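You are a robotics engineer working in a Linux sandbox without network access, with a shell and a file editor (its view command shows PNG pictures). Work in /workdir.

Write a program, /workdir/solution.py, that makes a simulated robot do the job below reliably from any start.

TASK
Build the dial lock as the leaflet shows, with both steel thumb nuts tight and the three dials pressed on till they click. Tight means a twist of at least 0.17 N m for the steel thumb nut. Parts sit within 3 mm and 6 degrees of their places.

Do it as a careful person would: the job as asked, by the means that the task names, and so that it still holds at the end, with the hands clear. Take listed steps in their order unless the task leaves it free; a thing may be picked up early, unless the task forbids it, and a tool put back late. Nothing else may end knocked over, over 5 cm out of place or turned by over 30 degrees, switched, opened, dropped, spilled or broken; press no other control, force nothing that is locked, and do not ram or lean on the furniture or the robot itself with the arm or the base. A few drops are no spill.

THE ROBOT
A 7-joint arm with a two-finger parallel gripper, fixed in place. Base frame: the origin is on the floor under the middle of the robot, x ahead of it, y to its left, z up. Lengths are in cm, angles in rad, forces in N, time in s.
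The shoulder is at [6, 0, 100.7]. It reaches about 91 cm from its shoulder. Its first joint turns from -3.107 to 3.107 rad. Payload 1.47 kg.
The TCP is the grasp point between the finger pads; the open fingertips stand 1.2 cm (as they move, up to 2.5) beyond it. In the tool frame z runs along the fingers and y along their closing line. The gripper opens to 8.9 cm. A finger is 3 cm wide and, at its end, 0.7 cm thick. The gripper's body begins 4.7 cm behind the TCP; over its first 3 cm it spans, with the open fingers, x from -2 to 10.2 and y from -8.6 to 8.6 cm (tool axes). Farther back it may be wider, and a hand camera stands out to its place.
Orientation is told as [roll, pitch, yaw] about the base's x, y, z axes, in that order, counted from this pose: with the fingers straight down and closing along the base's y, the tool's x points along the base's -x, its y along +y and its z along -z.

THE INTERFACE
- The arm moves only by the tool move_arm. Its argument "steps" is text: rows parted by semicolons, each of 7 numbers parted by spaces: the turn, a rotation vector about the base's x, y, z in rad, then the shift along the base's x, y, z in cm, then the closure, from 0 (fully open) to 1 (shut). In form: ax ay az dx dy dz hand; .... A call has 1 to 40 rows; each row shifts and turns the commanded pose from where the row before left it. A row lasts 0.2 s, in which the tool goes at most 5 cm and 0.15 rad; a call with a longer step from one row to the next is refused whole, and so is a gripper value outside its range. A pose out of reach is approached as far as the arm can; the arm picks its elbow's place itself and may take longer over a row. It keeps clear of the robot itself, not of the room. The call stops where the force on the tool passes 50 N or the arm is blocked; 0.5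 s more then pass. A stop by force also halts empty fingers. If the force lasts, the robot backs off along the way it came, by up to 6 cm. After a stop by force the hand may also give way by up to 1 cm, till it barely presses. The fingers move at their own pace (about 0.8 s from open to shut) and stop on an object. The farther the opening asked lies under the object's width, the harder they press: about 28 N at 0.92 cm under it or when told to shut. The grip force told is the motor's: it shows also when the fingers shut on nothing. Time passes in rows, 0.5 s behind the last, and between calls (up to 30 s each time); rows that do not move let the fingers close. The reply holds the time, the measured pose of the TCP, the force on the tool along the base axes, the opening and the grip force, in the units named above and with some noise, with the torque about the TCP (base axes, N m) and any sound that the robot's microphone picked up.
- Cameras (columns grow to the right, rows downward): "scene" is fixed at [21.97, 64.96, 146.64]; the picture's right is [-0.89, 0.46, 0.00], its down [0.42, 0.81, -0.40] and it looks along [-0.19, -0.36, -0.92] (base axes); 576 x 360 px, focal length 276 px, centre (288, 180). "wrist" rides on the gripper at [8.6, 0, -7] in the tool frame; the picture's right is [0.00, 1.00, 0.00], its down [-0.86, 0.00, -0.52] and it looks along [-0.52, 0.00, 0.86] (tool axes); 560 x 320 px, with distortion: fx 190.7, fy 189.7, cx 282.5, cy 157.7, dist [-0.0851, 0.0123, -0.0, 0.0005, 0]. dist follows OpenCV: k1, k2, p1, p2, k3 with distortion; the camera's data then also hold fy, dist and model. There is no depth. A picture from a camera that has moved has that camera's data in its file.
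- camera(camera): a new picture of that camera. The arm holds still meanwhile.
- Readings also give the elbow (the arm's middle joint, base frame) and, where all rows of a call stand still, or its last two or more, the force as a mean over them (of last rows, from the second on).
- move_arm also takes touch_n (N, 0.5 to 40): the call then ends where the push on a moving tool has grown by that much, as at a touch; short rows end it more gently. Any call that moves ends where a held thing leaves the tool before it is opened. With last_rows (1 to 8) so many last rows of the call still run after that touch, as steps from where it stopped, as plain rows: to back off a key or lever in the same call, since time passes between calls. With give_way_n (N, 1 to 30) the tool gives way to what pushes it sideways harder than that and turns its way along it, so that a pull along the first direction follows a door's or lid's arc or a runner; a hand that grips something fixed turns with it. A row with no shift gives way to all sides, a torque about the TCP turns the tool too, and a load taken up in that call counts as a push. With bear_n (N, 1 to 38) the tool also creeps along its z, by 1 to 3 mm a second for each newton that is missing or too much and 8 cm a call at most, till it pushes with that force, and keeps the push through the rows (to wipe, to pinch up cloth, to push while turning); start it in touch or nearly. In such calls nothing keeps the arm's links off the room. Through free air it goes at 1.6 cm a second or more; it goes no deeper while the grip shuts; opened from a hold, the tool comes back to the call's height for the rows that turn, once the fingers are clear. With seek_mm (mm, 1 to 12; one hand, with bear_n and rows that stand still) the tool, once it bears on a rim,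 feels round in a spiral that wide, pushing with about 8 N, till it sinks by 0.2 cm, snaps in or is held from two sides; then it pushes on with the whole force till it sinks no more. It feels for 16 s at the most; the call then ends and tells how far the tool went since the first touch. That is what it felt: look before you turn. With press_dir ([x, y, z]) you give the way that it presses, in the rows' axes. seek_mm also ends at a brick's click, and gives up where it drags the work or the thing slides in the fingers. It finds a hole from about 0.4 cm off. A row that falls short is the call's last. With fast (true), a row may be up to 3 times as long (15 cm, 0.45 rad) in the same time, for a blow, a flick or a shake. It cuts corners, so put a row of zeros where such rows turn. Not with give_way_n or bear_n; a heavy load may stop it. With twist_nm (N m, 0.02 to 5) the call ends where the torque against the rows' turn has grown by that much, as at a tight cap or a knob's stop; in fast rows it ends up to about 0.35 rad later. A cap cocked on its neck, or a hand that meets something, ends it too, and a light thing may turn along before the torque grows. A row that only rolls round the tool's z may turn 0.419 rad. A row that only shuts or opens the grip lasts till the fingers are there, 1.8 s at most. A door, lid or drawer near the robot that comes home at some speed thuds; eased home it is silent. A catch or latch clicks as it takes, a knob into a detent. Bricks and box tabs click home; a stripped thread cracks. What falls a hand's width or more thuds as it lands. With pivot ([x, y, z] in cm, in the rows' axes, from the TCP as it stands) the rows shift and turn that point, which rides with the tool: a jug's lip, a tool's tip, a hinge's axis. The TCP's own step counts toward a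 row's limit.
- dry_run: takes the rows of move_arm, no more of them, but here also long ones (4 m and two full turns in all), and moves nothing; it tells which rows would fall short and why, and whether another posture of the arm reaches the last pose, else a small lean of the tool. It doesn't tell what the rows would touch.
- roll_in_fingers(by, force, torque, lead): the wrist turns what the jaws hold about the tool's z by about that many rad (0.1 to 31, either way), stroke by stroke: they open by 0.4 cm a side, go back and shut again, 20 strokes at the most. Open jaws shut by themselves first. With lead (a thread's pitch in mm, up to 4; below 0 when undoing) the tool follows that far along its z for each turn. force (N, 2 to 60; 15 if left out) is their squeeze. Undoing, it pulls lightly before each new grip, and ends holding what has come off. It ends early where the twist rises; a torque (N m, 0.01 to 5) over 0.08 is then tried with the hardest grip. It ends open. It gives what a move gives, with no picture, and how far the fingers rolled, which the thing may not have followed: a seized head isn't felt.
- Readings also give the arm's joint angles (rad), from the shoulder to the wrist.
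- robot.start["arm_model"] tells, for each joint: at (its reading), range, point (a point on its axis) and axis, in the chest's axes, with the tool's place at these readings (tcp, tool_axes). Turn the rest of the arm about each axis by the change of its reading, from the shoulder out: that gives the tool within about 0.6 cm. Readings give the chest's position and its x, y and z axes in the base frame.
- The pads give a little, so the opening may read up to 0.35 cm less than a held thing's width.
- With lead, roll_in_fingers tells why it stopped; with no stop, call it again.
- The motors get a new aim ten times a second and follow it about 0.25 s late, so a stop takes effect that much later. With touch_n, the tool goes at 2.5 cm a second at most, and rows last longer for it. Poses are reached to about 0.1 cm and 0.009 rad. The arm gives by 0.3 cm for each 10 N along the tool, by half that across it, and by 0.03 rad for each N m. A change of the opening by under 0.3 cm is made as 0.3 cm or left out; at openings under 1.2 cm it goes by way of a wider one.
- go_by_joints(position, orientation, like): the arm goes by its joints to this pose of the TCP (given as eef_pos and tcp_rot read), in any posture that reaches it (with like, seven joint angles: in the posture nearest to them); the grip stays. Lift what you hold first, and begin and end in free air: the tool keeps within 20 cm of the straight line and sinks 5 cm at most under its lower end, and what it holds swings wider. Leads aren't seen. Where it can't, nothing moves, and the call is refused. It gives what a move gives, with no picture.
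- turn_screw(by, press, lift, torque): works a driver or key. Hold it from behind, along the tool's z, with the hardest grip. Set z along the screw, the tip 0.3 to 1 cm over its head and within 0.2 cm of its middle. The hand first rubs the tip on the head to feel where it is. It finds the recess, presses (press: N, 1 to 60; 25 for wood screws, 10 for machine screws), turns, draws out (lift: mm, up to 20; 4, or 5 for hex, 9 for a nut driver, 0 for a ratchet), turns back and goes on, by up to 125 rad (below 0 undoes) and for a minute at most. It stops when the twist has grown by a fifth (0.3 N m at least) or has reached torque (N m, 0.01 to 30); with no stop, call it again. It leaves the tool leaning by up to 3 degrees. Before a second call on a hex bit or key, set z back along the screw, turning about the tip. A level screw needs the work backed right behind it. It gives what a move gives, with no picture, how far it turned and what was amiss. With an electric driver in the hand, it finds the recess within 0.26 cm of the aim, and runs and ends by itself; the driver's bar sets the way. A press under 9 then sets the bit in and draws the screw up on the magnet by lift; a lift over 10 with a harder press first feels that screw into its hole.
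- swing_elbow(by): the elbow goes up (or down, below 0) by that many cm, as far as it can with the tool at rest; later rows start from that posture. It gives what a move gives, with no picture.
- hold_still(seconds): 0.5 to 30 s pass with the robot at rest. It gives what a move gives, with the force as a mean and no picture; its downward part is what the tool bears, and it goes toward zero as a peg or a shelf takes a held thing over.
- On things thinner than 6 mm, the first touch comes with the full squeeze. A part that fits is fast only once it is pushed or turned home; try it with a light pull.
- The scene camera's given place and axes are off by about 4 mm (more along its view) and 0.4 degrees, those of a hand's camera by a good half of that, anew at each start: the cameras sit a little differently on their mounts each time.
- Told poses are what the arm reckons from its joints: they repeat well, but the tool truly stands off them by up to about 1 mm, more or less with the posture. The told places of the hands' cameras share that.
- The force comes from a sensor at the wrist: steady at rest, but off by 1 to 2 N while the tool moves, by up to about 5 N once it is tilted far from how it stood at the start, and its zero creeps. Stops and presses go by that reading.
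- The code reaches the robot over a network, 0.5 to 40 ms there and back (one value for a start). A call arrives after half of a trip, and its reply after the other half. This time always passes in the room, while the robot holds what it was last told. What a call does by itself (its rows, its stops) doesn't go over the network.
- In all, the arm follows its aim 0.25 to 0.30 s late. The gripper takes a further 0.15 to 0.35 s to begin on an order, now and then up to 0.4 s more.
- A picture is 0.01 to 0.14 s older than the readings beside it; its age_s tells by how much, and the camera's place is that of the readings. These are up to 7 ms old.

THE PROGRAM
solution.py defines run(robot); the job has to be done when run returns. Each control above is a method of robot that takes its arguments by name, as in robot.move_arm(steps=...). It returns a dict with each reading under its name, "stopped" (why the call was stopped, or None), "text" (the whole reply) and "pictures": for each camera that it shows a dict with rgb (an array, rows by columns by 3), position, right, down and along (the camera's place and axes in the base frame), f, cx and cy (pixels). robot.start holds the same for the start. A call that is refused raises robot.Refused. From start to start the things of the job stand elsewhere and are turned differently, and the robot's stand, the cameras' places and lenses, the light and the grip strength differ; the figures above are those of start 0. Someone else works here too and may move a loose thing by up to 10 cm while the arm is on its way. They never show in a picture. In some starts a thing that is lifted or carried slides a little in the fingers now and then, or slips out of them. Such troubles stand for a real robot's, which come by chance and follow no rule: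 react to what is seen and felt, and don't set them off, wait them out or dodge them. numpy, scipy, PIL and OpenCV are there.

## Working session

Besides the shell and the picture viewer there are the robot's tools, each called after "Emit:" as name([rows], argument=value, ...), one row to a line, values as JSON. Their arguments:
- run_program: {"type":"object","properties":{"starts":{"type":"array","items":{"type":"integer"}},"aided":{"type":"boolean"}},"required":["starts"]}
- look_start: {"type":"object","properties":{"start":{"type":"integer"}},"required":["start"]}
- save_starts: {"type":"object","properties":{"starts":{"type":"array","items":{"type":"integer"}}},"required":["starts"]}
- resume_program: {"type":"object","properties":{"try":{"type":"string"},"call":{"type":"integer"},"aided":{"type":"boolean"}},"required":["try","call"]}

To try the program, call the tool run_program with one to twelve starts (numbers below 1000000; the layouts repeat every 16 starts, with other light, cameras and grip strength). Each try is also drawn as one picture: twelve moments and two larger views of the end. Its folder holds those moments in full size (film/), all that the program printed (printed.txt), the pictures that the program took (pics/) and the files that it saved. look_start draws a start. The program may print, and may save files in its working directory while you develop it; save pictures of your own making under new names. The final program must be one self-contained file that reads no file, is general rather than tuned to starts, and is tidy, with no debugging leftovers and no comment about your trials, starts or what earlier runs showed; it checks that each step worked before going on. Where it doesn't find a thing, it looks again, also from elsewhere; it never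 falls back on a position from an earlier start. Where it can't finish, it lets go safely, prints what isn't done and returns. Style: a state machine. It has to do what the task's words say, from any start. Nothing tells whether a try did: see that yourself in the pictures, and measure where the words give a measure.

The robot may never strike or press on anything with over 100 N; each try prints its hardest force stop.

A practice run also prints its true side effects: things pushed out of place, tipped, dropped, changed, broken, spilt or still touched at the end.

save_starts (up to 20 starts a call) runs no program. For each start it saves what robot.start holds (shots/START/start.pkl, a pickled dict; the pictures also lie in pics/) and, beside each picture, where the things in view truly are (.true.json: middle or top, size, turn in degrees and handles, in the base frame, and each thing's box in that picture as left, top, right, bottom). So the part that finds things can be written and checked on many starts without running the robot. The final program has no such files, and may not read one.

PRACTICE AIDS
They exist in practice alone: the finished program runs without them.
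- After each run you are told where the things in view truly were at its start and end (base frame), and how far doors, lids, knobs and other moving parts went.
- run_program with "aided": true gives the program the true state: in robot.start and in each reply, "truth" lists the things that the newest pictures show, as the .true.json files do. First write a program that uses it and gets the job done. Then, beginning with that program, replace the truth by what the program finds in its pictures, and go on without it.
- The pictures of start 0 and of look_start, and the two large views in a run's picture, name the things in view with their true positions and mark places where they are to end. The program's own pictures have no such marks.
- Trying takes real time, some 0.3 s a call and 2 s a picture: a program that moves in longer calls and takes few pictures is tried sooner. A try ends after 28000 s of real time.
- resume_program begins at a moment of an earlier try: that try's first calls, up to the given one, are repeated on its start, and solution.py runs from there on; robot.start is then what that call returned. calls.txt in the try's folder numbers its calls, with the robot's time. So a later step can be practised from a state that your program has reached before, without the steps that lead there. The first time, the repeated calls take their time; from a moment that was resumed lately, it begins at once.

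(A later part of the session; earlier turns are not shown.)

```bash
cd /workdir && cat src/f_arm.py src/g_job.py
```

```text
# ---------------------------------------------------------------- moving

LEVEL_AXES = np.diag([-1.0, 1.0, -1.0])     # the tool's axes at roll, pitch and yaw 0
OUT_OF_REACH = "out of reach"


def between(start, end, step, start_heading=None):
    """Stances along the straight way to the end, turning so that the last joint stays in range."""
    first = azimuth(start.at) + start.swing if start_heading is None else start_heading
    turn = azimuth(end.at) + end.swing - first
    count = max(np.linalg.norm(end.at - start.at) / step, np.hypot(turn, end.tilt - start.tilt) / 0.11, 0.5)
    shares = np.linspace(0, 1, int(np.ceil(count - 1e-6)) + 1)[1:]
    return [Stance(start.at + share * (end.at - start.at), first + share * turn,
                   start.tilt + share * (end.tilt - start.tilt)) for share in shares]


class Arm:
    """The robot, with the pose that it was last told and the readings of its last reply."""

    def __init__(self, robot):
        self.robot = robot
        self.mount = np.zeros(6)
        self.heard = ""
        self.take(robot.start)
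        self.closure = 1.0 if self.squeezing else np.clip(1 - self.opening / FULL_OPENING, 0, 1)

    def take(self, reply, anew=True):
        """Reads a reply. With anew, the robot goes on from where it stands, not from what it was told."""
        self.reply = reply
        self.at = np.array(reply["eef_pos"], float)
        self.axes = Rotation.from_euler("xyz", reply["tcp_rot"]).as_matrix() @ LEVEL_AXES
        self.opening = float(np.clip(reply["width"], 0, FULL_OPENING))
        self.force = np.array(reply["force"], float)
        self.squeezing = reply["grip_force"] > 5
        self.heard += " ".join(line for line in reply["text"].splitlines() if line.startswith("heard"))
        if anew:
            self.aim, self.aim_axes = self.at, self.axes

    @property
    def stance(self):
        x = self.aim_axes[:, 0]
        return Stance(self.aim, np.arctan2(x[1], x[0]), np.arcsin(x[2]))

    def _row(self, at, axes):
        turn = Rotation.from_matrix(axes @ self.aim_axes.T).as_rotvec()
        row = " ".join(f"{value:.6f}" for value in (*turn, *(at - self.aim), self.closure))
        self.aim, self.aim_axes = at, axes
        return row

    def _send(self, path, **options):
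        """One call, with a row for each (place, axes). Gives why it was stopped or fell short, or None."""
        reply = self.robot.move_arm(steps=";".join(self._row(*pose) for pose in path), **options)
        stop = reply["stopped"] or (OUT_OF_REACH if OUT_OF_REACH in reply["text"] else None)
        self.take(reply, anew=bool(stop))
        return stop

    def go(self, *stances, step=4.0, **guard):
        """Moves through the stances. Gives why it was stopped or fell short, or None."""
        start = self.stance
        rough = azimuth(start.at) - self.reply["joint angles"][6]
        path = between(start, stances[0], step, rough + wrap(start.heading - rough))
        for first, second in zip(stances, stances[1:]):
            path += between(first, second, step)
        path += [] if guard else path[-1:]
        while path:
            # Turning the tool makes the elbow wander, so long turns are made in parts.
            count = len(list(takewhile(lambda stance: abs(wrap(stance.heading - path[0].heading)) < 0.8, path[:40])))
            stop = self._send([(stance.at, stance.axes) for stance in path[:count]], **guard)
            path = path[count:]
            if not guard and abs(self.reply["joint angles"][2]) > 0.45:
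                self.take(self.robot.swing_elbow(by=15.0), anew=False)
            if stop:
                return stop
        if not guard:
            # A lasting difference between aim and reading is taken up bit by bit.
            lag = Rotation.from_matrix(self.axes @ self.aim_axes.T).as_rotvec()
            self.aim = self.aim + 0.3 * (self.at - self.aim)
            self.aim_axes = Rotation.from_rotvec(0.3 * lag).as_matrix() @ self.aim_axes
        return None

    def near(self, stance, distance, angle):
        return (apart(self.at, stance.at) < distance and abs(self.at[2] - stance.at[2]) < 0.3
                and Rotation.from_matrix(self.axes @ stance.axes.T).magnitude() < angle)

    def settle(self, stance):
        """Comes to the stance again and again till the readings agree with it. Tells whether they nearly do."""
        for attempt in range(5):
            if self.near(stance, 0.04, 0.004):
                break
            self.go(Stance(stance.at + 0.4 * UP, stance.heading + 0.04 * (-1) ** attempt, stance.tilt), stance)
        return self.near(stance, 0.15, 0.015)

    def touch_down(self, depth, force=4.0, step=0.15):
        """Sinks by that much at most. Tells whether it was stopped."""
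        return bool(self.go(self.stance.shifted(-depth * UP), step=step, touch_n=force))

    def seek(self, millimetres):
        """Feels round for a hole. Tells whether it found one."""
        stop = self._send([(self.aim, self.aim_axes)] * 3, bear_n=8.0, seek_mm=millimetres)
        self.take(self.reply)
        return "it sank" in (stop or "")

    def press_till_click(self, limit=44.0):
        """Pushes down ever harder, without leaning or pushing sideways. Tells whether it clicked."""
        start, idle = self.stance, self.force
        self.touch_down(1.6, step=0.1)
        for _ in range(24):
            push = self.force - idle
            if "snap" in self.heard or push[2] > limit:
                break
            lean = Rotation.from_matrix(start.axes @ self.axes.T).as_rotvec()
            at = self.aim + 0.03 * push * FLAT - 0.2 * UP
            axes = Rotation.from_rotvec(0.5 * lean).as_matrix() @ self.aim_axes
            stop = self._send([(at, axes)] * 4)
            note('push', force=self.force - idle, at=self.at - start.at, lean=lean)
            if stop:
                break
        self.go(start, step=0.8)
        return "snap" in self.heard

    def roll(self, turns):
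        """Turns a nut by so many turns at most, or till it is tight. Gives how many the fingers made."""
        self.take(self.robot.roll_in_fingers(by=2 * np.pi * turns, force=15, torque=0.25, lead=np.sign(turns)))
        self.aim_opening(self.opening)
        return abs(self.reply.get("fingers rolled", 0.0)) / (2 * np.pi)

    def aim_opening(self, opening):
        """Sets the opening that the fingers take during the next move."""
        self.closure = float(np.clip(1 - opening / FULL_OPENING, 0, 1))

    def open_to(self, opening):
        self.aim_opening(opening)
        self._send([(self.aim, self.aim_axes)])

    def look(self):
        picture = self.robot.camera(camera="wrist")["pictures"]["wrist"]
        note('look', arm=self)
        return View(picture, self.mount, self.at, self.axes, self.opening)


# ---------------------------------------------------------------- the job

CARRY = 7.8         # things and fingertips travel this high over the table, clear of the built lock
LOOK_TILT = 0.3
TIPPING = (-0.35, 1.05)     # the tool's tilts before and after a righting stroke
THREAD_TURNS = 6.0  # from the start of a stud's thread to the cover


class Trouble(Exception):
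    """The job can't go on."""


@dataclass
class Sighting:
    pattern: Pattern
    pose: Pose
    score: float
    kind: Kind = None           # known once it has been seen from close by


@dataclass
class Hold:
    """A part in the fingers."""
    kind: Kind
    offset: np.ndarray          # its frame's origin in the tool frame
    turn: float                 # the tool's heading in its frame
    tilt: float
    origin: Pose                # where it was taken from
    width: float = 0.0

    @classmethod
    def planned(cls, kind, part, turn, shift, tilt, tips):
        """A tilted finger stands on one corner, which is put close to the part's middle."""
        corner = np.array([-0.45 if tilt else shift - 1.5, 0.0, tips]) @ Stance(UP, 0.0, tilt).axes
        return cls(kind, (-1.5, 0.0, fingertip(kind.grip)) - corner, turn, tilt, part)

    def stance_for(self, pose):
        return Stance.with_point(self.offset, pose.at, pose.yaw + self.turn, self.tilt)


def stroke_stances(kind, pose, heights, level):
    """A righting stroke about a point at that level. At its ends' heights a corner of the fingers meets the table."""
    ups = np.array([Stance(UP, 0.0, tilt).axes[2] for tilt in TIPPING])
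    lowest = (corners((1.5, -1.5), [0.0], [fingertip(kind.grip)]) * ups).sum(axis=1)
    x, z = np.linalg.solve(ups[:, ::2], lowest + heights - 0.05)
    return [Stance.with_point((x, 0.0, z), pose.at + level * UP, pose.yaw + np.pi / 2, tilt)
            for tilt in np.linspace(*TIPPING, 5)]


class Job:
    """A state machine: each state is a method that returns the next state, or None at the end."""

    def __init__(self, robot):
        self.robot = robot
        self.arm = Arm(robot)
        self.steps = list(STEPS)        # those still to do
        self.lock = self.chart = self.hold = None
        self.kind = self.part = self.view = None    # the part last found: how and where it lies, and its picture
        self.sightings = []
        self.blocked = []               # stances in which the fingers met something on their way down
        self.doubts = []
        self.surveys = self.attempts = 0

    def run(self):
        state = self.unfold
        while state:
            note('state', name=state.__name__, job=self)
            try:
                state = state()
            except (Trouble, self.robot.Refused) as trouble:
                print("Stopped:", trouble)
                state = None if state == self.withdraw else self.withdraw
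        for line in self.doubts + [f"Not done: {step}" for step in self.steps] or ["The dial lock is built."]:
            print(line)

    # ---- helpers

    @property
    def step(self):
        return self.steps[0]

    @property
    def table(self):
        return self.lock.at[2] if self.lock else TABLE

    def seat(self, height, step=None):
        step = step or self.step
        return Pose(self.lock.world((step.x, step.y, height)), self.lock.yaw)

    def fits(self, stance, opening=FULL_OPENING):
        return stance.reachable() and (self.chart is None or self.chart.clears(stance, opening))

    def travel(self, goal, clearance=CARRY):
        """Rises, crosses over and sinks to the goal, in front of the leaflets. Gives why it was stopped."""
        start = self.arm.stance
        under = -(start.axes @ self.hold.offset)[2] if self.hold else 0.0
        level = self.table + clearance + max(under, 2.6)
        up, over = (end.shifted(max(level - end.at[2], 0.0) * UP) for end in (start, goal))
        way = [up, over]
        for limit in (4.0, -2.0, -8.0) if self.chart else ():
            path = [stance for first, second in zip(way, way[1:]) for stance in between(first, second, 3.0)]
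            if all(self.chart.clears(stance, self.arm.opening) for stance in path[:-1]):
                break
            back = along(self.lock.yaw - np.pi / 2)
            way = [up, *(end.shifted(max(self.lock.local(end.at)[1] - limit, 0.0) * back) for end in (up, over)),
                   over]
        return self.arm.go(*way, goal, step=2.0 if self.hold else 4.0)

    def arrive(self, goal):
        """Travels to the goal, in a second go if need be, and tells whether the tool stands there."""
        return not (self.travel(goal) and self.travel(goal)) and self.arm.settle(goal)

    def look_from(self, eye, headings, tilts=(LOOK_TILT, 0.5, 0.65, 0.0)):
        """A picture with the camera at that place, in the first stance that fits; None if none does."""
        for heading in headings:
            for tilt in tilts:
                stance = Stance.with_point(CAMERA, eye, heading, tilt)
                self.arm.aim_opening(FULL_OPENING)
                if self.fits(stance) and not self.travel(stance):
                    return self.arm.look()
        return None

    def look_down_on(self, pose, kind):
        """A picture from straight over a part, with a long part lying across it."""
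        outward = azimuth(pose.at)
        if kind.round:
            headings = outward + np.array([0.0, 0.8, -0.8, 1.6, -1.6, 2.3, -2.3])
        else:
            across = pose.yaw + np.pi / 2 + np.array([0.0, np.pi])
            across = across[np.argsort(abs(wrap(across - outward)))]
            headings = np.r_[across, across + 0.6, across - 0.6, outward]
        height = 19.0 if kind.round else 22.0
        return self.look_from(pose.at * FLAT + (self.table + height) * UP, headings)

    def survey_from(self, angle, radius, swing=0.0):
        eye = SHOULDER * FLAT + radius * along(angle) + (self.table + 39.0) * UP
        return self.look_from(eye, [angle + swing], [NADIR_TILT])

    def note_sightings(self, view):
        """Adds what this picture shows of the table and of the parts still wanted."""
        if view is None:
            return
        self.chart.add(view)
        wanted = {step.kind.pattern for step in self.steps}
        for pattern in wanted:
            for score, pose in search(view, pattern, self.lock.at, 46.0, cell=0.3):
                x, y, _ = abs(self.lock.local(pose.at))
                if (x < 14.0 and y < 5.0) or self.chart.height[self.chart.cells(pose.at)] > 6.0:
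                    continue
                same = [old for old in self.sightings if old.pattern is pattern and apart(old.pose.at, pose.at) < 2.2]
                if not same:
                    self.sightings.append(Sighting(pattern, pose, score))
                elif score > same[0].score and not same[0].kind:
                    same[0].pose, same[0].score = pose, score

    def holding(self):
        return abs(self.arm.opening - self.hold.width) < 0.3

    # ---- states: getting to know the table

    def unfold(self):
        """Takes a posture with the elbow up and the last joint in its middle."""
        self.arm.aim_opening(FULL_OPENING)
        start = self.arm.stance
        self.arm.go(start.shifted(max(TABLE + 34.0 - start.at[2], 0.0) * UP))
        stance = Stance(SHOULDER * FLAT + 40.0 * along(0.5) + (TABLE + 31.0) * UP, 0.5, NADIR_TILT)
        angles = Rotation.from_matrix(stance.axes @ LEVEL_AXES).as_euler("xyz")
        self.arm.take(self.robot.go_by_joints(position=stance.at.tolist(), orientation=angles.tolist(),
                                              like=[0.5, -0.5, 0.0, 2.4, 0.0, 0.7, 0.0]))
        return self.find_case

    def find_case(self):
        best = (0.0, None)
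        for angle, radius in [(0.6, 40), (0.0, 38), (1.1, 40), (-0.6, 40), (0.6, 48), (0.0, 48), (1.7, 40), (-1.2, 40)]:
            view = self.survey_from(angle, radius)
            ahead = SHOULDER * FLAT + 52.0 * along(angle) + TABLE * UP
            hits = search(view, CASE, ahead, 34.0, cell=0.3) if view else []
            best = max([best] + hits, key=lambda hit: hit[0])
            note('case', score=best[0], pose=best[1])
            if best[0] > 0.5:
< truncated lines 322-343 >
...re=share, mount=self.arm.mount, views=len(views))
        if share < 0.6:
            raise Trouble("the lock's case could not be measured")
        return self.begin_step

    def begin_step(self):
        if not self.steps:
            return self.withdraw
        self.surveys = self.attempts = 0
        return self.find_part

    def survey(self):
        """Looks over the table again, each time from another place."""
        places = [(-0.3, 50, 0.0), (0.3, 50, 0.0), (0.0, 36, 0.0), (-0.55, 36, 0.0), (0.55, 36, 0.0),
                  (0.3, 40, -1.5), (-0.3, 40, 1.5), (-0.9, 42, 0.0), (0.9, 42, 0.0)]
        if self.surveys >= 2 * len(places):
            raise Trouble(f"no {self.step.kind.name} was found")
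        turn, radius, swing = places[self.surveys % len(places)]
        self.surveys += 1
        self.note_sightings(self.survey_from(azimuth(self.lock.at) + turn, radius, swing))
        return self.find_part

    def find_part(self):
        """Examines the likeliest sighting from close by."""
        kind = self.step.kind
        options = [seen for seen in self.sightings if seen.pattern is kind.pattern and seen.kind in (None, kind)
                   and self.chart.table[self.chart.cells(seen.pose.at)]]
        if not options:
            return self.survey
        sighting = max(options, key=lambda seen: (seen.kind is kind, seen.score))
        self.sightings = [seen for seen in self.sightings if seen is not sighting]
        guess = sighting.pose
        for _ in range(3):
            view = self.look_down_on(guess, kind)
            hits = search(view, kind.pattern, guess.at * FLAT + self.table * UP, 4.0, cell=0.15) if view else []
            if not hits:
                return self.find_part
            before, guess = guess, min(hits, key=lambda hit: apart(hit[1].at, guess.at) - 2 * hit[0])[1]
            if apart(before.at, guess.at) < (1.5 if kind.round else 0.9) and abs(np.sin(before.yaw - guess.yaw)) < 0.3:
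                break
        alike = [other for other in KINDS if other.pattern is kind.pattern and other in {s.kind for s in self.steps}]
        for other in alike + FALLEN[kind]:
            pose = measure(view, other, guess, self.table)
            if pose and other.name == kind.name:
                self.kind, self.part, self.view = other, pose, view
                self.chart.add(view)
                return self.pick
            if pose:
                self.sightings.append(Sighting(kind.pattern, pose, 1.0, other))
                break
        return self.find_part

    # ---- states: handling a part

    def crowding(self, heading, shift, gap):
        """The share of the room under the fingers that the picture doesn't show as bare table."""
        kind = self.kind
        across = kind.grip / 2 + np.linspace(0, gap + 1.4, 12)
        spots = corners(shift + np.linspace(-1.9, 1.9, 20), np.r_[across, -across], [0.0])
        spots = Pose(self.part.at * FLAT + self.table * UP, heading).world(spots)
        x, y, _ = self.part.local(spots).T
        length, width = 1.12 * np.array(kind.size[:2]) + 0.5
        own = ring(0, width / 2)(x, y) if kind.round else box(length, width)(x, y)
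        return np.mean((self.view.sample("wood", spots) < 0.4) & self.chart.table[self.chart.cells(spots)] & ~own)

    def plan_hold(self):
        """The best way to take the part: (hold, gap of the fingers, whether it can go straight to its place)."""
        kind, part = self.kind, self.part
        tips = max(kind.tips, self.table + 0.2 - part.at[2])
        turns, grips = kind.headings, [(shift, 0.0) for shift in (0.0, 0.45, -0.45, 0.9, -0.9)]
        if kind.round or kind is BAR:
            turns += tuple(np.radians(np.arange(2.5, 360, 5)))
        if kind is not COVER:
            grips += [(0.0, tilt) for tilt in (0.2, 0.35, 0.5, 0.65, 0.8)]
        plans = []
        for turn, (shift, tilt) in product(turns, grips):
            hold = Hold.planned(kind, part, turn, shift, tilt, tips)
            stance = hold.stance_for(part)
            if not (self.fits(stance, kind.grip + 1.2) and stance.shifted(3.0 * UP).reachable()):
                continue
            placing = self.placing_hold(hold).stance_for(self.seat(self.step.home))
            direct = (tilt == 0 and not kind.strokes and (kind.round or turn in kind.headings)
                      and self.fits(placing, kind.grip + 2))
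            cost = 0.1 * abs(stance.swing) + 0.5 * abs(shift) + (0.15 * abs(placing.swing) if direct else 1.5 + tilt)
            cost += 10 * sum(apart(old.at, stance.at) < 0.3 and abs(np.sin(old.heading - stance.heading)) < 0.3
                             for old in self.blocked)
            plans += [(cost + 60 * self.crowding(stance.heading, shift, gap) - gap, hold, gap, direct)
                      for gap in (0.6, 0.35)]
        if not plans:
            raise Trouble(f"the {kind.name} is out of reach")
        note('plan', best=min(plans, key=lambda plan: plan[0]))
        return min(plans, key=lambda plan: plan[0])[1:]

    @staticmethod
    def placing_hold(hold):
        """Where a part's turn doesn't matter, it is put down with the fingers closing along its place's x."""
        return replace(hold, turn=np.pi / 2) if hold.kind.round and hold.kind not in WHEELS else hold

    def look_again(self, pose):
        self.hold = None
        self.sightings.append(Sighting(self.step.kind.pattern, pose, 1.0, self.step.kind))
        return self.find_part

    def still_there(self):
        pose, share = fit(self.arm.look(), self.part, self.kind.edges[:1], (0.4, 0.2), turning=not self.kind.round)
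        note('hover', moved=self.part.local(pose.at), share=share, turn=pose.yaw - self.part.yaw)
        return share > 0.3 and apart(pose.at, self.part.at) < 0.25

    def feel_width(self, stance):
        """What the fingers measure in that stance. At its top a nut is narrow only if it lies upside down."""
        arm, opening = self.arm, self.arm.opening
        if arm.go(stance, step=0.4, touch_n=5.0):
            return opening
        arm.open_to(0.0)
        width = arm.opening
        note('felt', width=width)
        arm.open_to(opening)
        return width

    def pick(self):
        self.attempts += 1
        kind, arm = self.kind, self.arm
        if self.attempts > 10:
            raise Trouble(f"the {kind.name} could not be put in place")
        hold, gap, direct = self.plan_hold()
        stance = hold.stance_for(self.part)
        above = stance.shifted((kind.size[2] - kind.tips + 2.2) * UP)
        arm.aim_opening(kind.grip + 2 * gap)
        if not self.arrive(above):
            self.blocked.append(stance)
            return self.pick
        if kind.edges and not self.still_there():
            return self.look_again(self.part)
        if kind is NUT and direct and self.feel_width(stance.shifted(0.85 * UP)) < 1.8:
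            hold.kind, direct = UPTURNED_NUT, False
        if arm.go(stance, step=0.4, touch_n=5.0):
            if arm.at[2] > stance.at[2] + 0.3:
                self.blocked.append(stance)
                arm.go(above)
                return self.look_again(self.part)
            arm.go(arm.stance.shifted(0.25 * UP))
        arm.open_to(0.0)
        if abs(arm.opening - kind.grip) > 0.3:
            arm.open_to(kind.grip + 2 * gap)
            return self.look_again(self.part)
        # The pads centre the part between them; in the other directions it stays where it was seen.
        hold.offset = (self.part.at - arm.at) @ arm.axes * (1, 0, 1)
        hold.width = arm.opening
        self.hold = self.placing_hold(hold)
        note('held', hold=hold, view=arm.look())
        return self.bring if direct else self.bring_nearer

    def bring_nearer(self):
        """Chooses a bare spot for a part that was awkward to take, or that has to be stood up."""
        hold, kind, skyline = self.hold, self.hold.kind, self.chart.skyline()
        turns = np.array([0.0, 0.4, -0.4, 0.8, -0.8, 1.2, -1.2]) - (np.pi / 2 if kind.strokes else hold.turn)
        for pose in self.chart.free_poses(self.arm.at, max(kind.size[0] - kind.size[1], 0.0), turns):
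            stances = [stance for heights in kind.strokes for stance in stroke_stances(kind, pose, heights, 1.5)[::4]]
            if (all(stance.reachable() and self.chart.clears(stance, kind.grip, skyline) for stance in stances)
                    and self.fits(hold.stance_for(pose)) and self.fits(Stance(pose.at + 3 * UP, azimuth(pose.at)))):
                note('spot', pose=pose, swing=pose.yaw + np.pi / 2 - azimuth(pose.at))
                hold.origin = pose
                return self.set_down
        raise Trouble("there is no bare spot on the table")

    def set_down(self):
        """Puts the part on the table; over bare table it is hardly lifted for that."""
        hold, arm = self.hold, self.arm
        stance = hold.stance_for(hold.origin)
        way = np.linspace(arm.at + arm.axes @ hold.offset, hold.origin.at, 30)
        room = self.chart.room()[self.chart.cells(way)][apart(way, way[0]) > 6.5]
        low = hold.kind.round and self.underside() < 1.0 and np.all(room > 3.2)
        self.travel(stance.shifted((1.0 if low else 1.8) * UP), 0.8 if low else CARRY)
        if not self.holding():
            return self.dropped
        arm.touch_down(self.underside() - (hold.origin.at[2] - self.table) + 0.4, force=3.0, step=0.1)
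        arm.open_to(hold.width + 1.2)
        self.kind, self.part, self.hold = hold.kind, hold.origin, None
        return self.stand_up if hold.kind.strokes else self.look_again(self.part)

    def stand_up(self):
        """Tips a fallen part back onto its foot, with a new grip for each stroke."""
        kind, arm = self.kind, self.arm
        for heights in kind.strokes:
            stroke = stroke_stances(kind, self.part, heights, 3.6)
            if not self.arrive(stroke[0]):
                break
            arm.touch_down(4.0 - heights[0])
            arm.go(arm.stance.shifted(0.1 * UP))
            arm.open_to(0.0)
            note('gripped', width=arm.opening, high=arm.at[2] - stroke[0].at[2] + 3.6)
            if abs(arm.opening - kind.grip) < 0.3 and not arm.go(*stroke, step=1.0):
                arm.touch_down(3.0, force=3.0, step=0.12)
            note('tipped', width=arm.opening, high=arm.at[2] - stroke[-1].at[2] + 3.6)
            arm.open_to(kind.grip + 1.4)
        return self.look_again(self.part)

    def dropped(self):
        """Looks for a part that has left the fingers."""
        note('dropped', job=self)
        where = Pose(self.arm.at, self.hold.origin.yaw)
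        self.hold = None
        self.note_sightings(self.survey_from(azimuth(where.at), min(apart(where.at, SHOULDER), 56.0)))
        return self.find_part

    def bring(self):
        stance = self.hold.stance_for(self.seat(self.step.entry + 1.6))
        there = self.arrive(stance)
        if not self.holding():
            return self.dropped
        note('over', hold=self.hold, view=self.arm.look())
        return self.insert if there else self.bring_nearer

    def underside(self):
        """The height of the held part's underside over the table, if it has not slid in the fingers."""
        return (self.arm.at + self.arm.axes @ self.hold.offset)[2] - self.table

    def insert(self):
        """Lowers the part; if it bears too soon, feels for its seat."""
        step, arm = self.step, self.arm
        arm.heard = ""
        for reach in (3, 6):
            arm.touch_down(self.underside() - step.release + 0.15)
            note('down', left=self.underside() - step.release)
            found = self.holding() and self.underside() > step.release + 0.2 and arm.seek(reach)
            note('sought', left=self.underside() - step.release, found=found)
            if not self.holding():
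                return self.dropped
            if found or self.underside() <= step.release + 0.2:
                return self.let_go
            above = self.hold.stance_for(self.seat(step.entry + 1.6))
            arm.go(arm.stance.shifted((above.at[2] - arm.at[2]) * UP), above, step=1.0)
            if not arm.settle(above):
                break
        return self.set_down

    def let_go(self):
        kind = self.step.kind
        self.arm.open_to(kind.grip + 0.8)
        self.hold = None
        return {NUT: self.tighten, DIAL: self.press}.get(kind, self.check)

    def tighten(self):
        """Spins the nut down its stud till the twist is reached; one that binds early is backed off."""
        arm, turns = self.arm, 0.0
        stance = replace(arm.stance, at=self.seat(self.step.release + 0.1 + fingertip(NUT.grip)).at)
        for _ in range(9):
            arm.open_to(NUT.grip + 1.2)
            arm.go(stance)
            turns += arm.roll(3.0)
            note('tight', turned=turns * 2 * np.pi, text=arm.reply['stopped'])
            if "twist" in (arm.reply["stopped"] or ""):
                if turns > THREAD_TURNS - 1.5:
                    return self.check
                turns -= arm.roll(-1.0)
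            elif turns > THREAD_TURNS + 4:
                break
        self.doubts.append(f"Not done: {self.step} did not come tight on its seat")
        return self.check

    def press(self):
        """Pushes the dial home with the shut fingertips."""
        arm = self.arm
        above = self.seat(self.step.home + DIAL.size[2] + fingertip(0.0) + 0.9)
        for heading in (0.0, 0.8, -0.8):
            if "snap" in arm.heard:
                return self.check
            arm.go(Stance(above.at, above.yaw + np.pi / 2 + heading))
            arm.open_to(0.0)
            arm.press_till_click()
        if "snap" not in arm.heard:
            self.doubts.append(f"Not done: {self.step} was not heard to click")
        return self.check

    def check(self):
        """Looks whether the part sits in its place: first aslant, which also tells its height."""
        step, arm = self.step, self.arm
        seat = self.seat(step.home)
        arm.go(arm.stance.shifted((self.table + 13.5 - arm.at[2]) * UP))
        for aside, tilt in ((8.6, 0.0), (4.0, 0.2), (0.0, LOOK_TILT)):
            view = self.look_from(seat.world((0.0, aside, 20.5 - step.home)), [seat.yaw + np.pi / 2], [tilt])
            if view:
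                pose, share = fit(view, seat, OUTLINES[step.kind], turning=not step.kind.round)
                note('placed', share=share, off=seat.local(pose.at))
                if share > 0.35 and apart(pose.at, seat.at) < 0.2 + 0.015 * aside:
                    self.steps.pop(0)
                    return self.begin_step
        return self.survey

    def withdraw(self):
        """Puts back what is still held and takes the hand clear of the table."""
        if self.hold:
            self.set_down()
        self.arm.go(self.arm.stance.shifted(max(self.table + 14.0 - self.arm.at[2], 0.0) * UP))
        if self.lock:
            self.survey_from(azimuth(self.lock.at), 36.0)
        return None


def run(robot):
    Job(robot).run()
```

```bash
cd /workdir && cat src/a_head.py src/b_view.py src/c_search.py
```

```text
"""Builds the dial lock: three code wheels, locking bar, cover, two thumb nuts, three dials.

Lengths are in cm, angles in rad. The lock's frame has X to the right as seen from the
robot, Y away from it and Z up from the table top. A part's frame lies in its underside.
"""
from dataclasses import dataclass, replace
from itertools import product, takewhile

import cv2
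import numpy as np
from scipy import ndimage, optimize
from scipy.spatial.transform import Rotation

UP = np.array([0.0, 0.0, 1.0])
FLAT = np.array([1.0, 1.0, 0.0])
TABLE = 74.0                      # nominal height of the table top; measured with the case


def wrap(angle):
    return (angle + np.pi) % (2 * np.pi) - np.pi


def ramp(value, low, high):
    return np.clip((value - low) / (high - low), 0.0, 1.0)


def along(angle):
    return np.stack([np.cos(angle), np.sin(angle), np.zeros_like(angle)], axis=-1)


def about_z(angle):
    return Rotation.from_euler("z", angle).as_matrix()


def apart(first, second):
    """The distance of two points as seen from above."""
    return np.linalg.norm((first - second) * FLAT, axis=-1)


def grid(half, cell):
    """Points of a square in the plane z = 0, rows along y."""
    line = np.arange(-round(half / cell), round(half / cell) + 1) * cell
    x, y = np.meshgrid(line, line)
    return np.dstack([x, y, np.zeros_like(x)])


def corners(xs, ys, zs):
    return np.array([(x, y, z) for x in xs for y in ys for z in zs], float)


@dataclass
class Pose:
    """A place and a turn about the vertical."""
    at: np.ndarray
    yaw: float = 0.0

    def world(self, points):
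        return self.at + np.asarray(points, float) @ about_z(self.yaw).T

    def local(self, points):
        return (np.asarray(points, float) - self.at) @ about_z(self.yaw)


# ---------------------------------------------------------------- the hand

SHOULDER = np.array([6.0, 0.0, 100.7])
CAMERA = np.array([8.6, 0.0, -7.0])     # in the tool frame
NADIR_TILT = 0.54                       # at this tilt the camera looks straight down
FULL_OPENING = 8.9


def fingertip(opening):
    """How far the fingertips stand beyond the TCP."""
    return np.sqrt(5.5 ** 2 - ((opening - 1.85) / 2) ** 2) - 3.0


def azimuth(point):
    return np.arctan2(point[1] - SHOULDER[1], point[0] - SHOULDER[0])


@dataclass
class Stance:
    """A pose of the tool. The camera's side faces the heading; a tilt swings the tips that way."""
    at: np.ndarray
    heading: float
    tilt: float = 0.0

    @classmethod
    def with_point(cls, tool_point, place, heading, tilt=0.0):
        """The stance that brings a point of the tool to a place."""
        return cls(place - cls(place, heading, tilt).axes @ tool_point, heading, tilt)

    @property
    def axes(self):
        return Rotation.from_euler("yz", [-self.tilt, self.heading]).as_matrix() * (1, -1, -1)

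    @property
    def swing(self):
        """How far the last joint is turned from its middle."""
        return wrap(self.heading - azimuth(self.at))

    def shifted(self, by):
        return replace(self, at=self.at + by)

    @property
    def wrist(self):
        flange = self.at - 24.7 * self.axes[:, 2]
        inward = (SHOULDER - flange) @ self.axes * FLAT
        return flange + 7.6 * self.axes @ inward / np.linalg.norm(inward)

    def reachable(self):
        return (abs(self.swing) < 2.65 and apart(self.at - 24.7 * self.axes[:, 2], SHOULDER) > 18
                and 15 < np.linalg.norm(self.wrist - SHOULDER) < 64.2)

    def outline(self, opening):
        """Points on those sides of the hand and the wrist that come nearest to the table."""
        hand = np.r_[corners((-1.5, 1.5), (-opening / 2 - 1, opening / 2 + 1), [2.5]),
                     corners((-2.0, 2.0), np.linspace(-8.6, 8.6, 5), [-4.7]),
                     corners((6.0, 10.2), np.linspace(-4.5, 4.5, 4), (-4.7, -9.0)),
                     corners([-6.0], np.linspace(-4.5, 4.5, 4), (-10.0, -13.0, -16.0))]
        return np.r_[self.at + hand @ self.axes.T, self.wrist + corners((-3.0, 3.0), (-3.0, 3.0), [-5.0])]

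# ---------------------------------------------------------------- pictures

WOOD_TINT = np.array([0.20, 0.33])      # log(R/G), log(G/B) of the table, roughly
GREY_TINT = np.array([-0.16, -0.30])    # of colourless things, counted from the table's


class View:
    """A wrist picture: its camera model, and its colours measured against the table's."""

    def __init__(self, picture, mount, tcp, tool_axes, opening):
        self.mount = mount              # shift and turn of the camera on its mount
        self.told_place = np.array(picture["position"], float)
        axes = np.array([picture["right"], picture["down"], picture["along"]], float)
        self.told_axes = Rotation.from_matrix(axes).as_matrix()
        self.focal = np.array([picture["f"], picture.get("fy", picture["f"])])
        self.centre = np.array([picture["cx"], picture["cy"]])
        self.dist = np.array(picture.get("dist", np.zeros(5)), float)
        self.maps = self._colour_maps(picture["rgb"].astype(np.float32) + 8)
        self.maps["seen"] = self._beside_hand(tcp, tool_axes, opening)

    @staticmethod
    def _table_tint(tint):
        """The table's tint at each pixel, as it drifts with the light, and the pixels that have it."""
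        wood = WOOD_TINT
        for width in (0.10, 0.07, 0.05):
            near = np.linalg.norm((tint - wood) / (1.0, 1.7), axis=2) < width
            wood = np.median(tint[near], axis=0) if near.any() else wood
        x, y = np.meshgrid(np.linspace(-1, 1, tint.shape[1]), np.linspace(-1, 1, tint.shape[0]))
        basis, drift = np.dstack([np.ones_like(x), x, y]), np.zeros((3, 2))
        for _ in range(6):
            off = tint[::4, ::4] - wood
            used = np.linalg.norm((off - basis[::4, ::4] @ drift - (0.0, 0.02)) / (1.0, 1.7), axis=2) < 0.05
            rows = basis[::4, ::4][used]
            drift = np.linalg.solve(rows.T @ rows + 20 * np.eye(3), rows.T @ off[used])
        return wood + basis @ drift, near if near.any() else ~near

    def _colour_maps(self, rgb):
        logs = np.log(cv2.GaussianBlur(rgb, (0, 0), 0.6))
        tint = logs[..., :2] - logs[..., 1:]
        wood, is_wood = self._table_tint(tint)
        red, yellow = np.moveaxis(tint - wood, 2, 0)
        light = logs[..., 1] - np.median(logs[..., 1][is_wood])
        grey = np.median(wood[is_wood], axis=0) + GREY_TINT
        balanced = rgb * np.exp([-grey[0], 0.0, grey[1]]) / np.median(rgb[..., 1][is_wood])
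        glare = ramp(rgb[..., 1], 245, 258)
        colourless = ramp(yellow, -0.10, -0.22) * ramp(red, -0.42, -0.3) * ramp(red, 0.05, -0.05)
        maps = {
            "wood": ramp(np.hypot(red / 0.15, yellow / 0.26), 1.0, 0.6) * ramp(light, -1.4, -1.1),
            "yellow": np.maximum(ramp(yellow, 0.15, 0.35) * ramp(red, 0.45, 0.3), glare),
            "grey": colourless,
            "greyish": ramp(colourless, 0.1, 0.45),
            "drab": np.maximum(colourless, ramp(light, -0.3, -0.65) * ramp(yellow, -0.05, -0.18)),
            "red": ramp(red, 0.3, 0.55),
            "blue": ramp(red, -0.24, -0.36) * ramp(yellow, -0.38, -0.55),
            "light": balanced.mean(axis=2),
            "warmth": balanced @ (0.5, 0.5, -1.0),
            "redness": balanced @ (1.0, -1.0, 0.0),
            "blueness": balanced[..., 2],
            "brass": np.where(glare > 0.5, 0.5, balanced @ (0.0, 1.0, -np.exp(-GREY_TINT[1]))),
        }
        return {name: values.astype(np.float32) for name, values in maps.items()}

    def _beside_hand(self, tcp, tool_axes, opening):
        seen = np.ones(self.maps["light"].shape, np.float32)
        half, tip = opening / 2, fingertip(opening)
        finger = np.r_[corners((-1.6, 1.6), (half - 0.1, half + 0.9), [tip + 0.1]),
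                       corners((-1.6, 1.6), (half - 0.1, half + 1.9), [tip - 4.0])]
        link = np.r_[corners((-1.9, 1.9), (half, half + 2.6), [tip - 3.6]),
                     corners((-1.9, 1.9), (1.0, 8.6), [-6.0])]
        for piece in (finger, link, finger * (1, -1, 1), link * (1, -1, 1)):
            pixels = self.project(tcp + piece @ tool_axes.T)
            cv2.fillConvexPoly(seen, cv2.convexHull(np.round(pixels).astype(np.int32)), 0)
        seen[round(self.centre[1] + 0.72 * self.focal[1]):] = 0
        return seen

    def camera(self, mount=None):
        mount = self.mount if mount is None else mount
        return (self.told_place + mount[:3] @ self.told_axes,
                Rotation.from_rotvec(mount[3:]).as_matrix() @ self.told_axes)

    def project(self, points, mount=None):
        place, axes = self.camera(mount)
        ray = (points - place) @ axes.T
        x, y = np.moveaxis(np.clip(ray[..., :2] / np.maximum(ray[..., 2:], 1e-3), -3, 3), -1, 0)
        k1, k2, p1, p2, k3 = self.dist
        r2 = x * x + y * y
        gain = 1 + r2 * (k1 + r2 * (k2 + r2 * k3))
        bent = np.stack([x * gain + 2 * p1 * x * y + p2 * (r2 + 2 * x * x),
                         y * gain + p1 * (r2 + 2 * y * y) + 2 * p2 * x * y], axis=-1)
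        return bent * self.focal + self.centre

    def sample(self, name, points):
        """A map's values where these points of the room show; 0 where they are hidden."""
        pixels = self.project(points).astype(np.float32).reshape(len(points), -1, 2)
        values, seen = (cv2.remap(self.maps[key], pixels, None, cv2.INTER_LINEAR)
                        for key in (name, "seen"))
        return (values * (seen > 0.99)).reshape(points.shape[:-1])


# ---------------------------------------------------------------- finding things by colour

def box(length, width, middle=0.0):
    return lambda x, y: (abs(x) <= length / 2) & (abs(y - middle) <= width / 2)


def frame(length, width, band):
    return lambda x, y: box(length, width)(x, y) & ~box(length - 2 * band, width - 2 * band)(x, y)


def ends(inner, outer, width):
    return lambda x, y: (abs(x) >= inner) & box(2 * outer, width)(x, y)


def ring(inner, outer):
    return lambda x, y: (np.hypot(x, y) >= inner) & (np.hypot(x, y) <= outer)


@dataclass(eq=False)
class Pattern:
    """A look from above: terms of (colour, region, share that rules out, share that is sure)."""
    height: float
    half: float
    yaws: np.ndarray
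    terms: list


def disc_pattern(colour, radius, height):
    return Pattern(height, 3.5, np.zeros(1), [
        (colour, ring(0, radius), 0.1, 1.0), (colour, ring(2.3, 3.1), 0.4, 0.1), ("wood", ring(2.0, 2.8), 0.2, 0.7)])


def shape_pattern(colour, height, *boxes):
    """A shape of one colour, made of boxes (length, width, middle), the longest first."""
    def grown(by):
        return lambda x, y: np.any([box(length + by, width + by, middle)(x, y)
                                    for length, width, middle in boxes], axis=0)

    length = boxes[0][0]
    return Pattern(height, length / 2 + 1.5, np.arange(0, 2 * np.pi, min(0.5 / length, 0.08)),
                   [(colour, box(*sizes), 0.3, 1.0) for sizes in boxes]
                   + [(colour, lambda x, y: grown(1.0)(x, y) & ~grown(0.2)(x, y), 0.5, 0.0)])


HALF_TURN = np.radians(np.arange(0, 180, 2.5))
CASE = Pattern(2.2, 16, HALF_TURN, [
    ("yellow", frame(26.8, 8.8, 1.2), 0.3, 1.0), ("grey", box(22, 4), 0.4, 0.9),
    ("yellow", frame(31, 13, 1.2), 0.5, 0.1)])
DRAB_PLATE = Pattern(1.8, 15, HALF_TURN, [
    ("drab", box(23.0, 5.0), 0.5, 0.92), ("drab", ends(9, 11.3, 5.0), 0.4, 0.9),
    ("wood", frame(27.5, 9.2, 1.0), 0.2, 0.7)])
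BRASS_ROD = Pattern(0.7, 10, HALF_TURN, [
    ("yellow", box(14.4, 0.8), 0.4, 1.0), ("yellow", ends(5.5, 7.3, 0.8), 0.3, 0.8),
    ("yellow", ends(8.2, 9.6, 0.8), 0.75, 0.1), ("wood", frame(17, 3.8, 0.7), 0.15, 0.6)])
RED_DISC = disc_pattern("red", 1.5, 0.8)
BLUE_DISC = disc_pattern("blue", 1.5, 0.8)
GREY_DISC = disc_pattern("grey", 1.2, 1.4)


def search(view, pattern, centre, half, cell=0.25):
    """All (score, pose) at which the pattern shows round a point of the table, best first."""
    points = grid(half + pattern.half, cell) + centre
    maps = {name: view.sample(name, points + pattern.height * UP)
            for name in {term[0] for term in pattern.terms}}
    patch = grid(pattern.half, cell)
    best, best_yaw = np.zeros((2,) + points.shape[:2])
    for yaw in pattern.yaws:
        x, y, _ = np.moveaxis(patch @ about_z(yaw), 2, 0)
        score = 1.0
        for name, region, low, high in pattern.terms:
            mask = region(x, y).astype(np.float32)
            share = cv2.filter2D(maps[name], -1, mask / mask.sum(), borderType=cv2.BORDER_CONSTANT)
            score = score * ramp(share, low, high)
        best_yaw[score > best] = yaw
        best = np.maximum(best, score)
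    best = ndimage.gaussian_filter(best, 0.7)
    peaks = (best > 0.25) & (best == ndimage.maximum_filter(best, round(2.5 / cell)))
    peaks &= np.linalg.norm(points - centre, axis=2) <= half
    found = [(best[i, j], Pose(points[i, j], best_yaw[i, j])) for i, j in np.argwhere(peaks)]
    return sorted(found, key=lambda hit: -hit[0])
```

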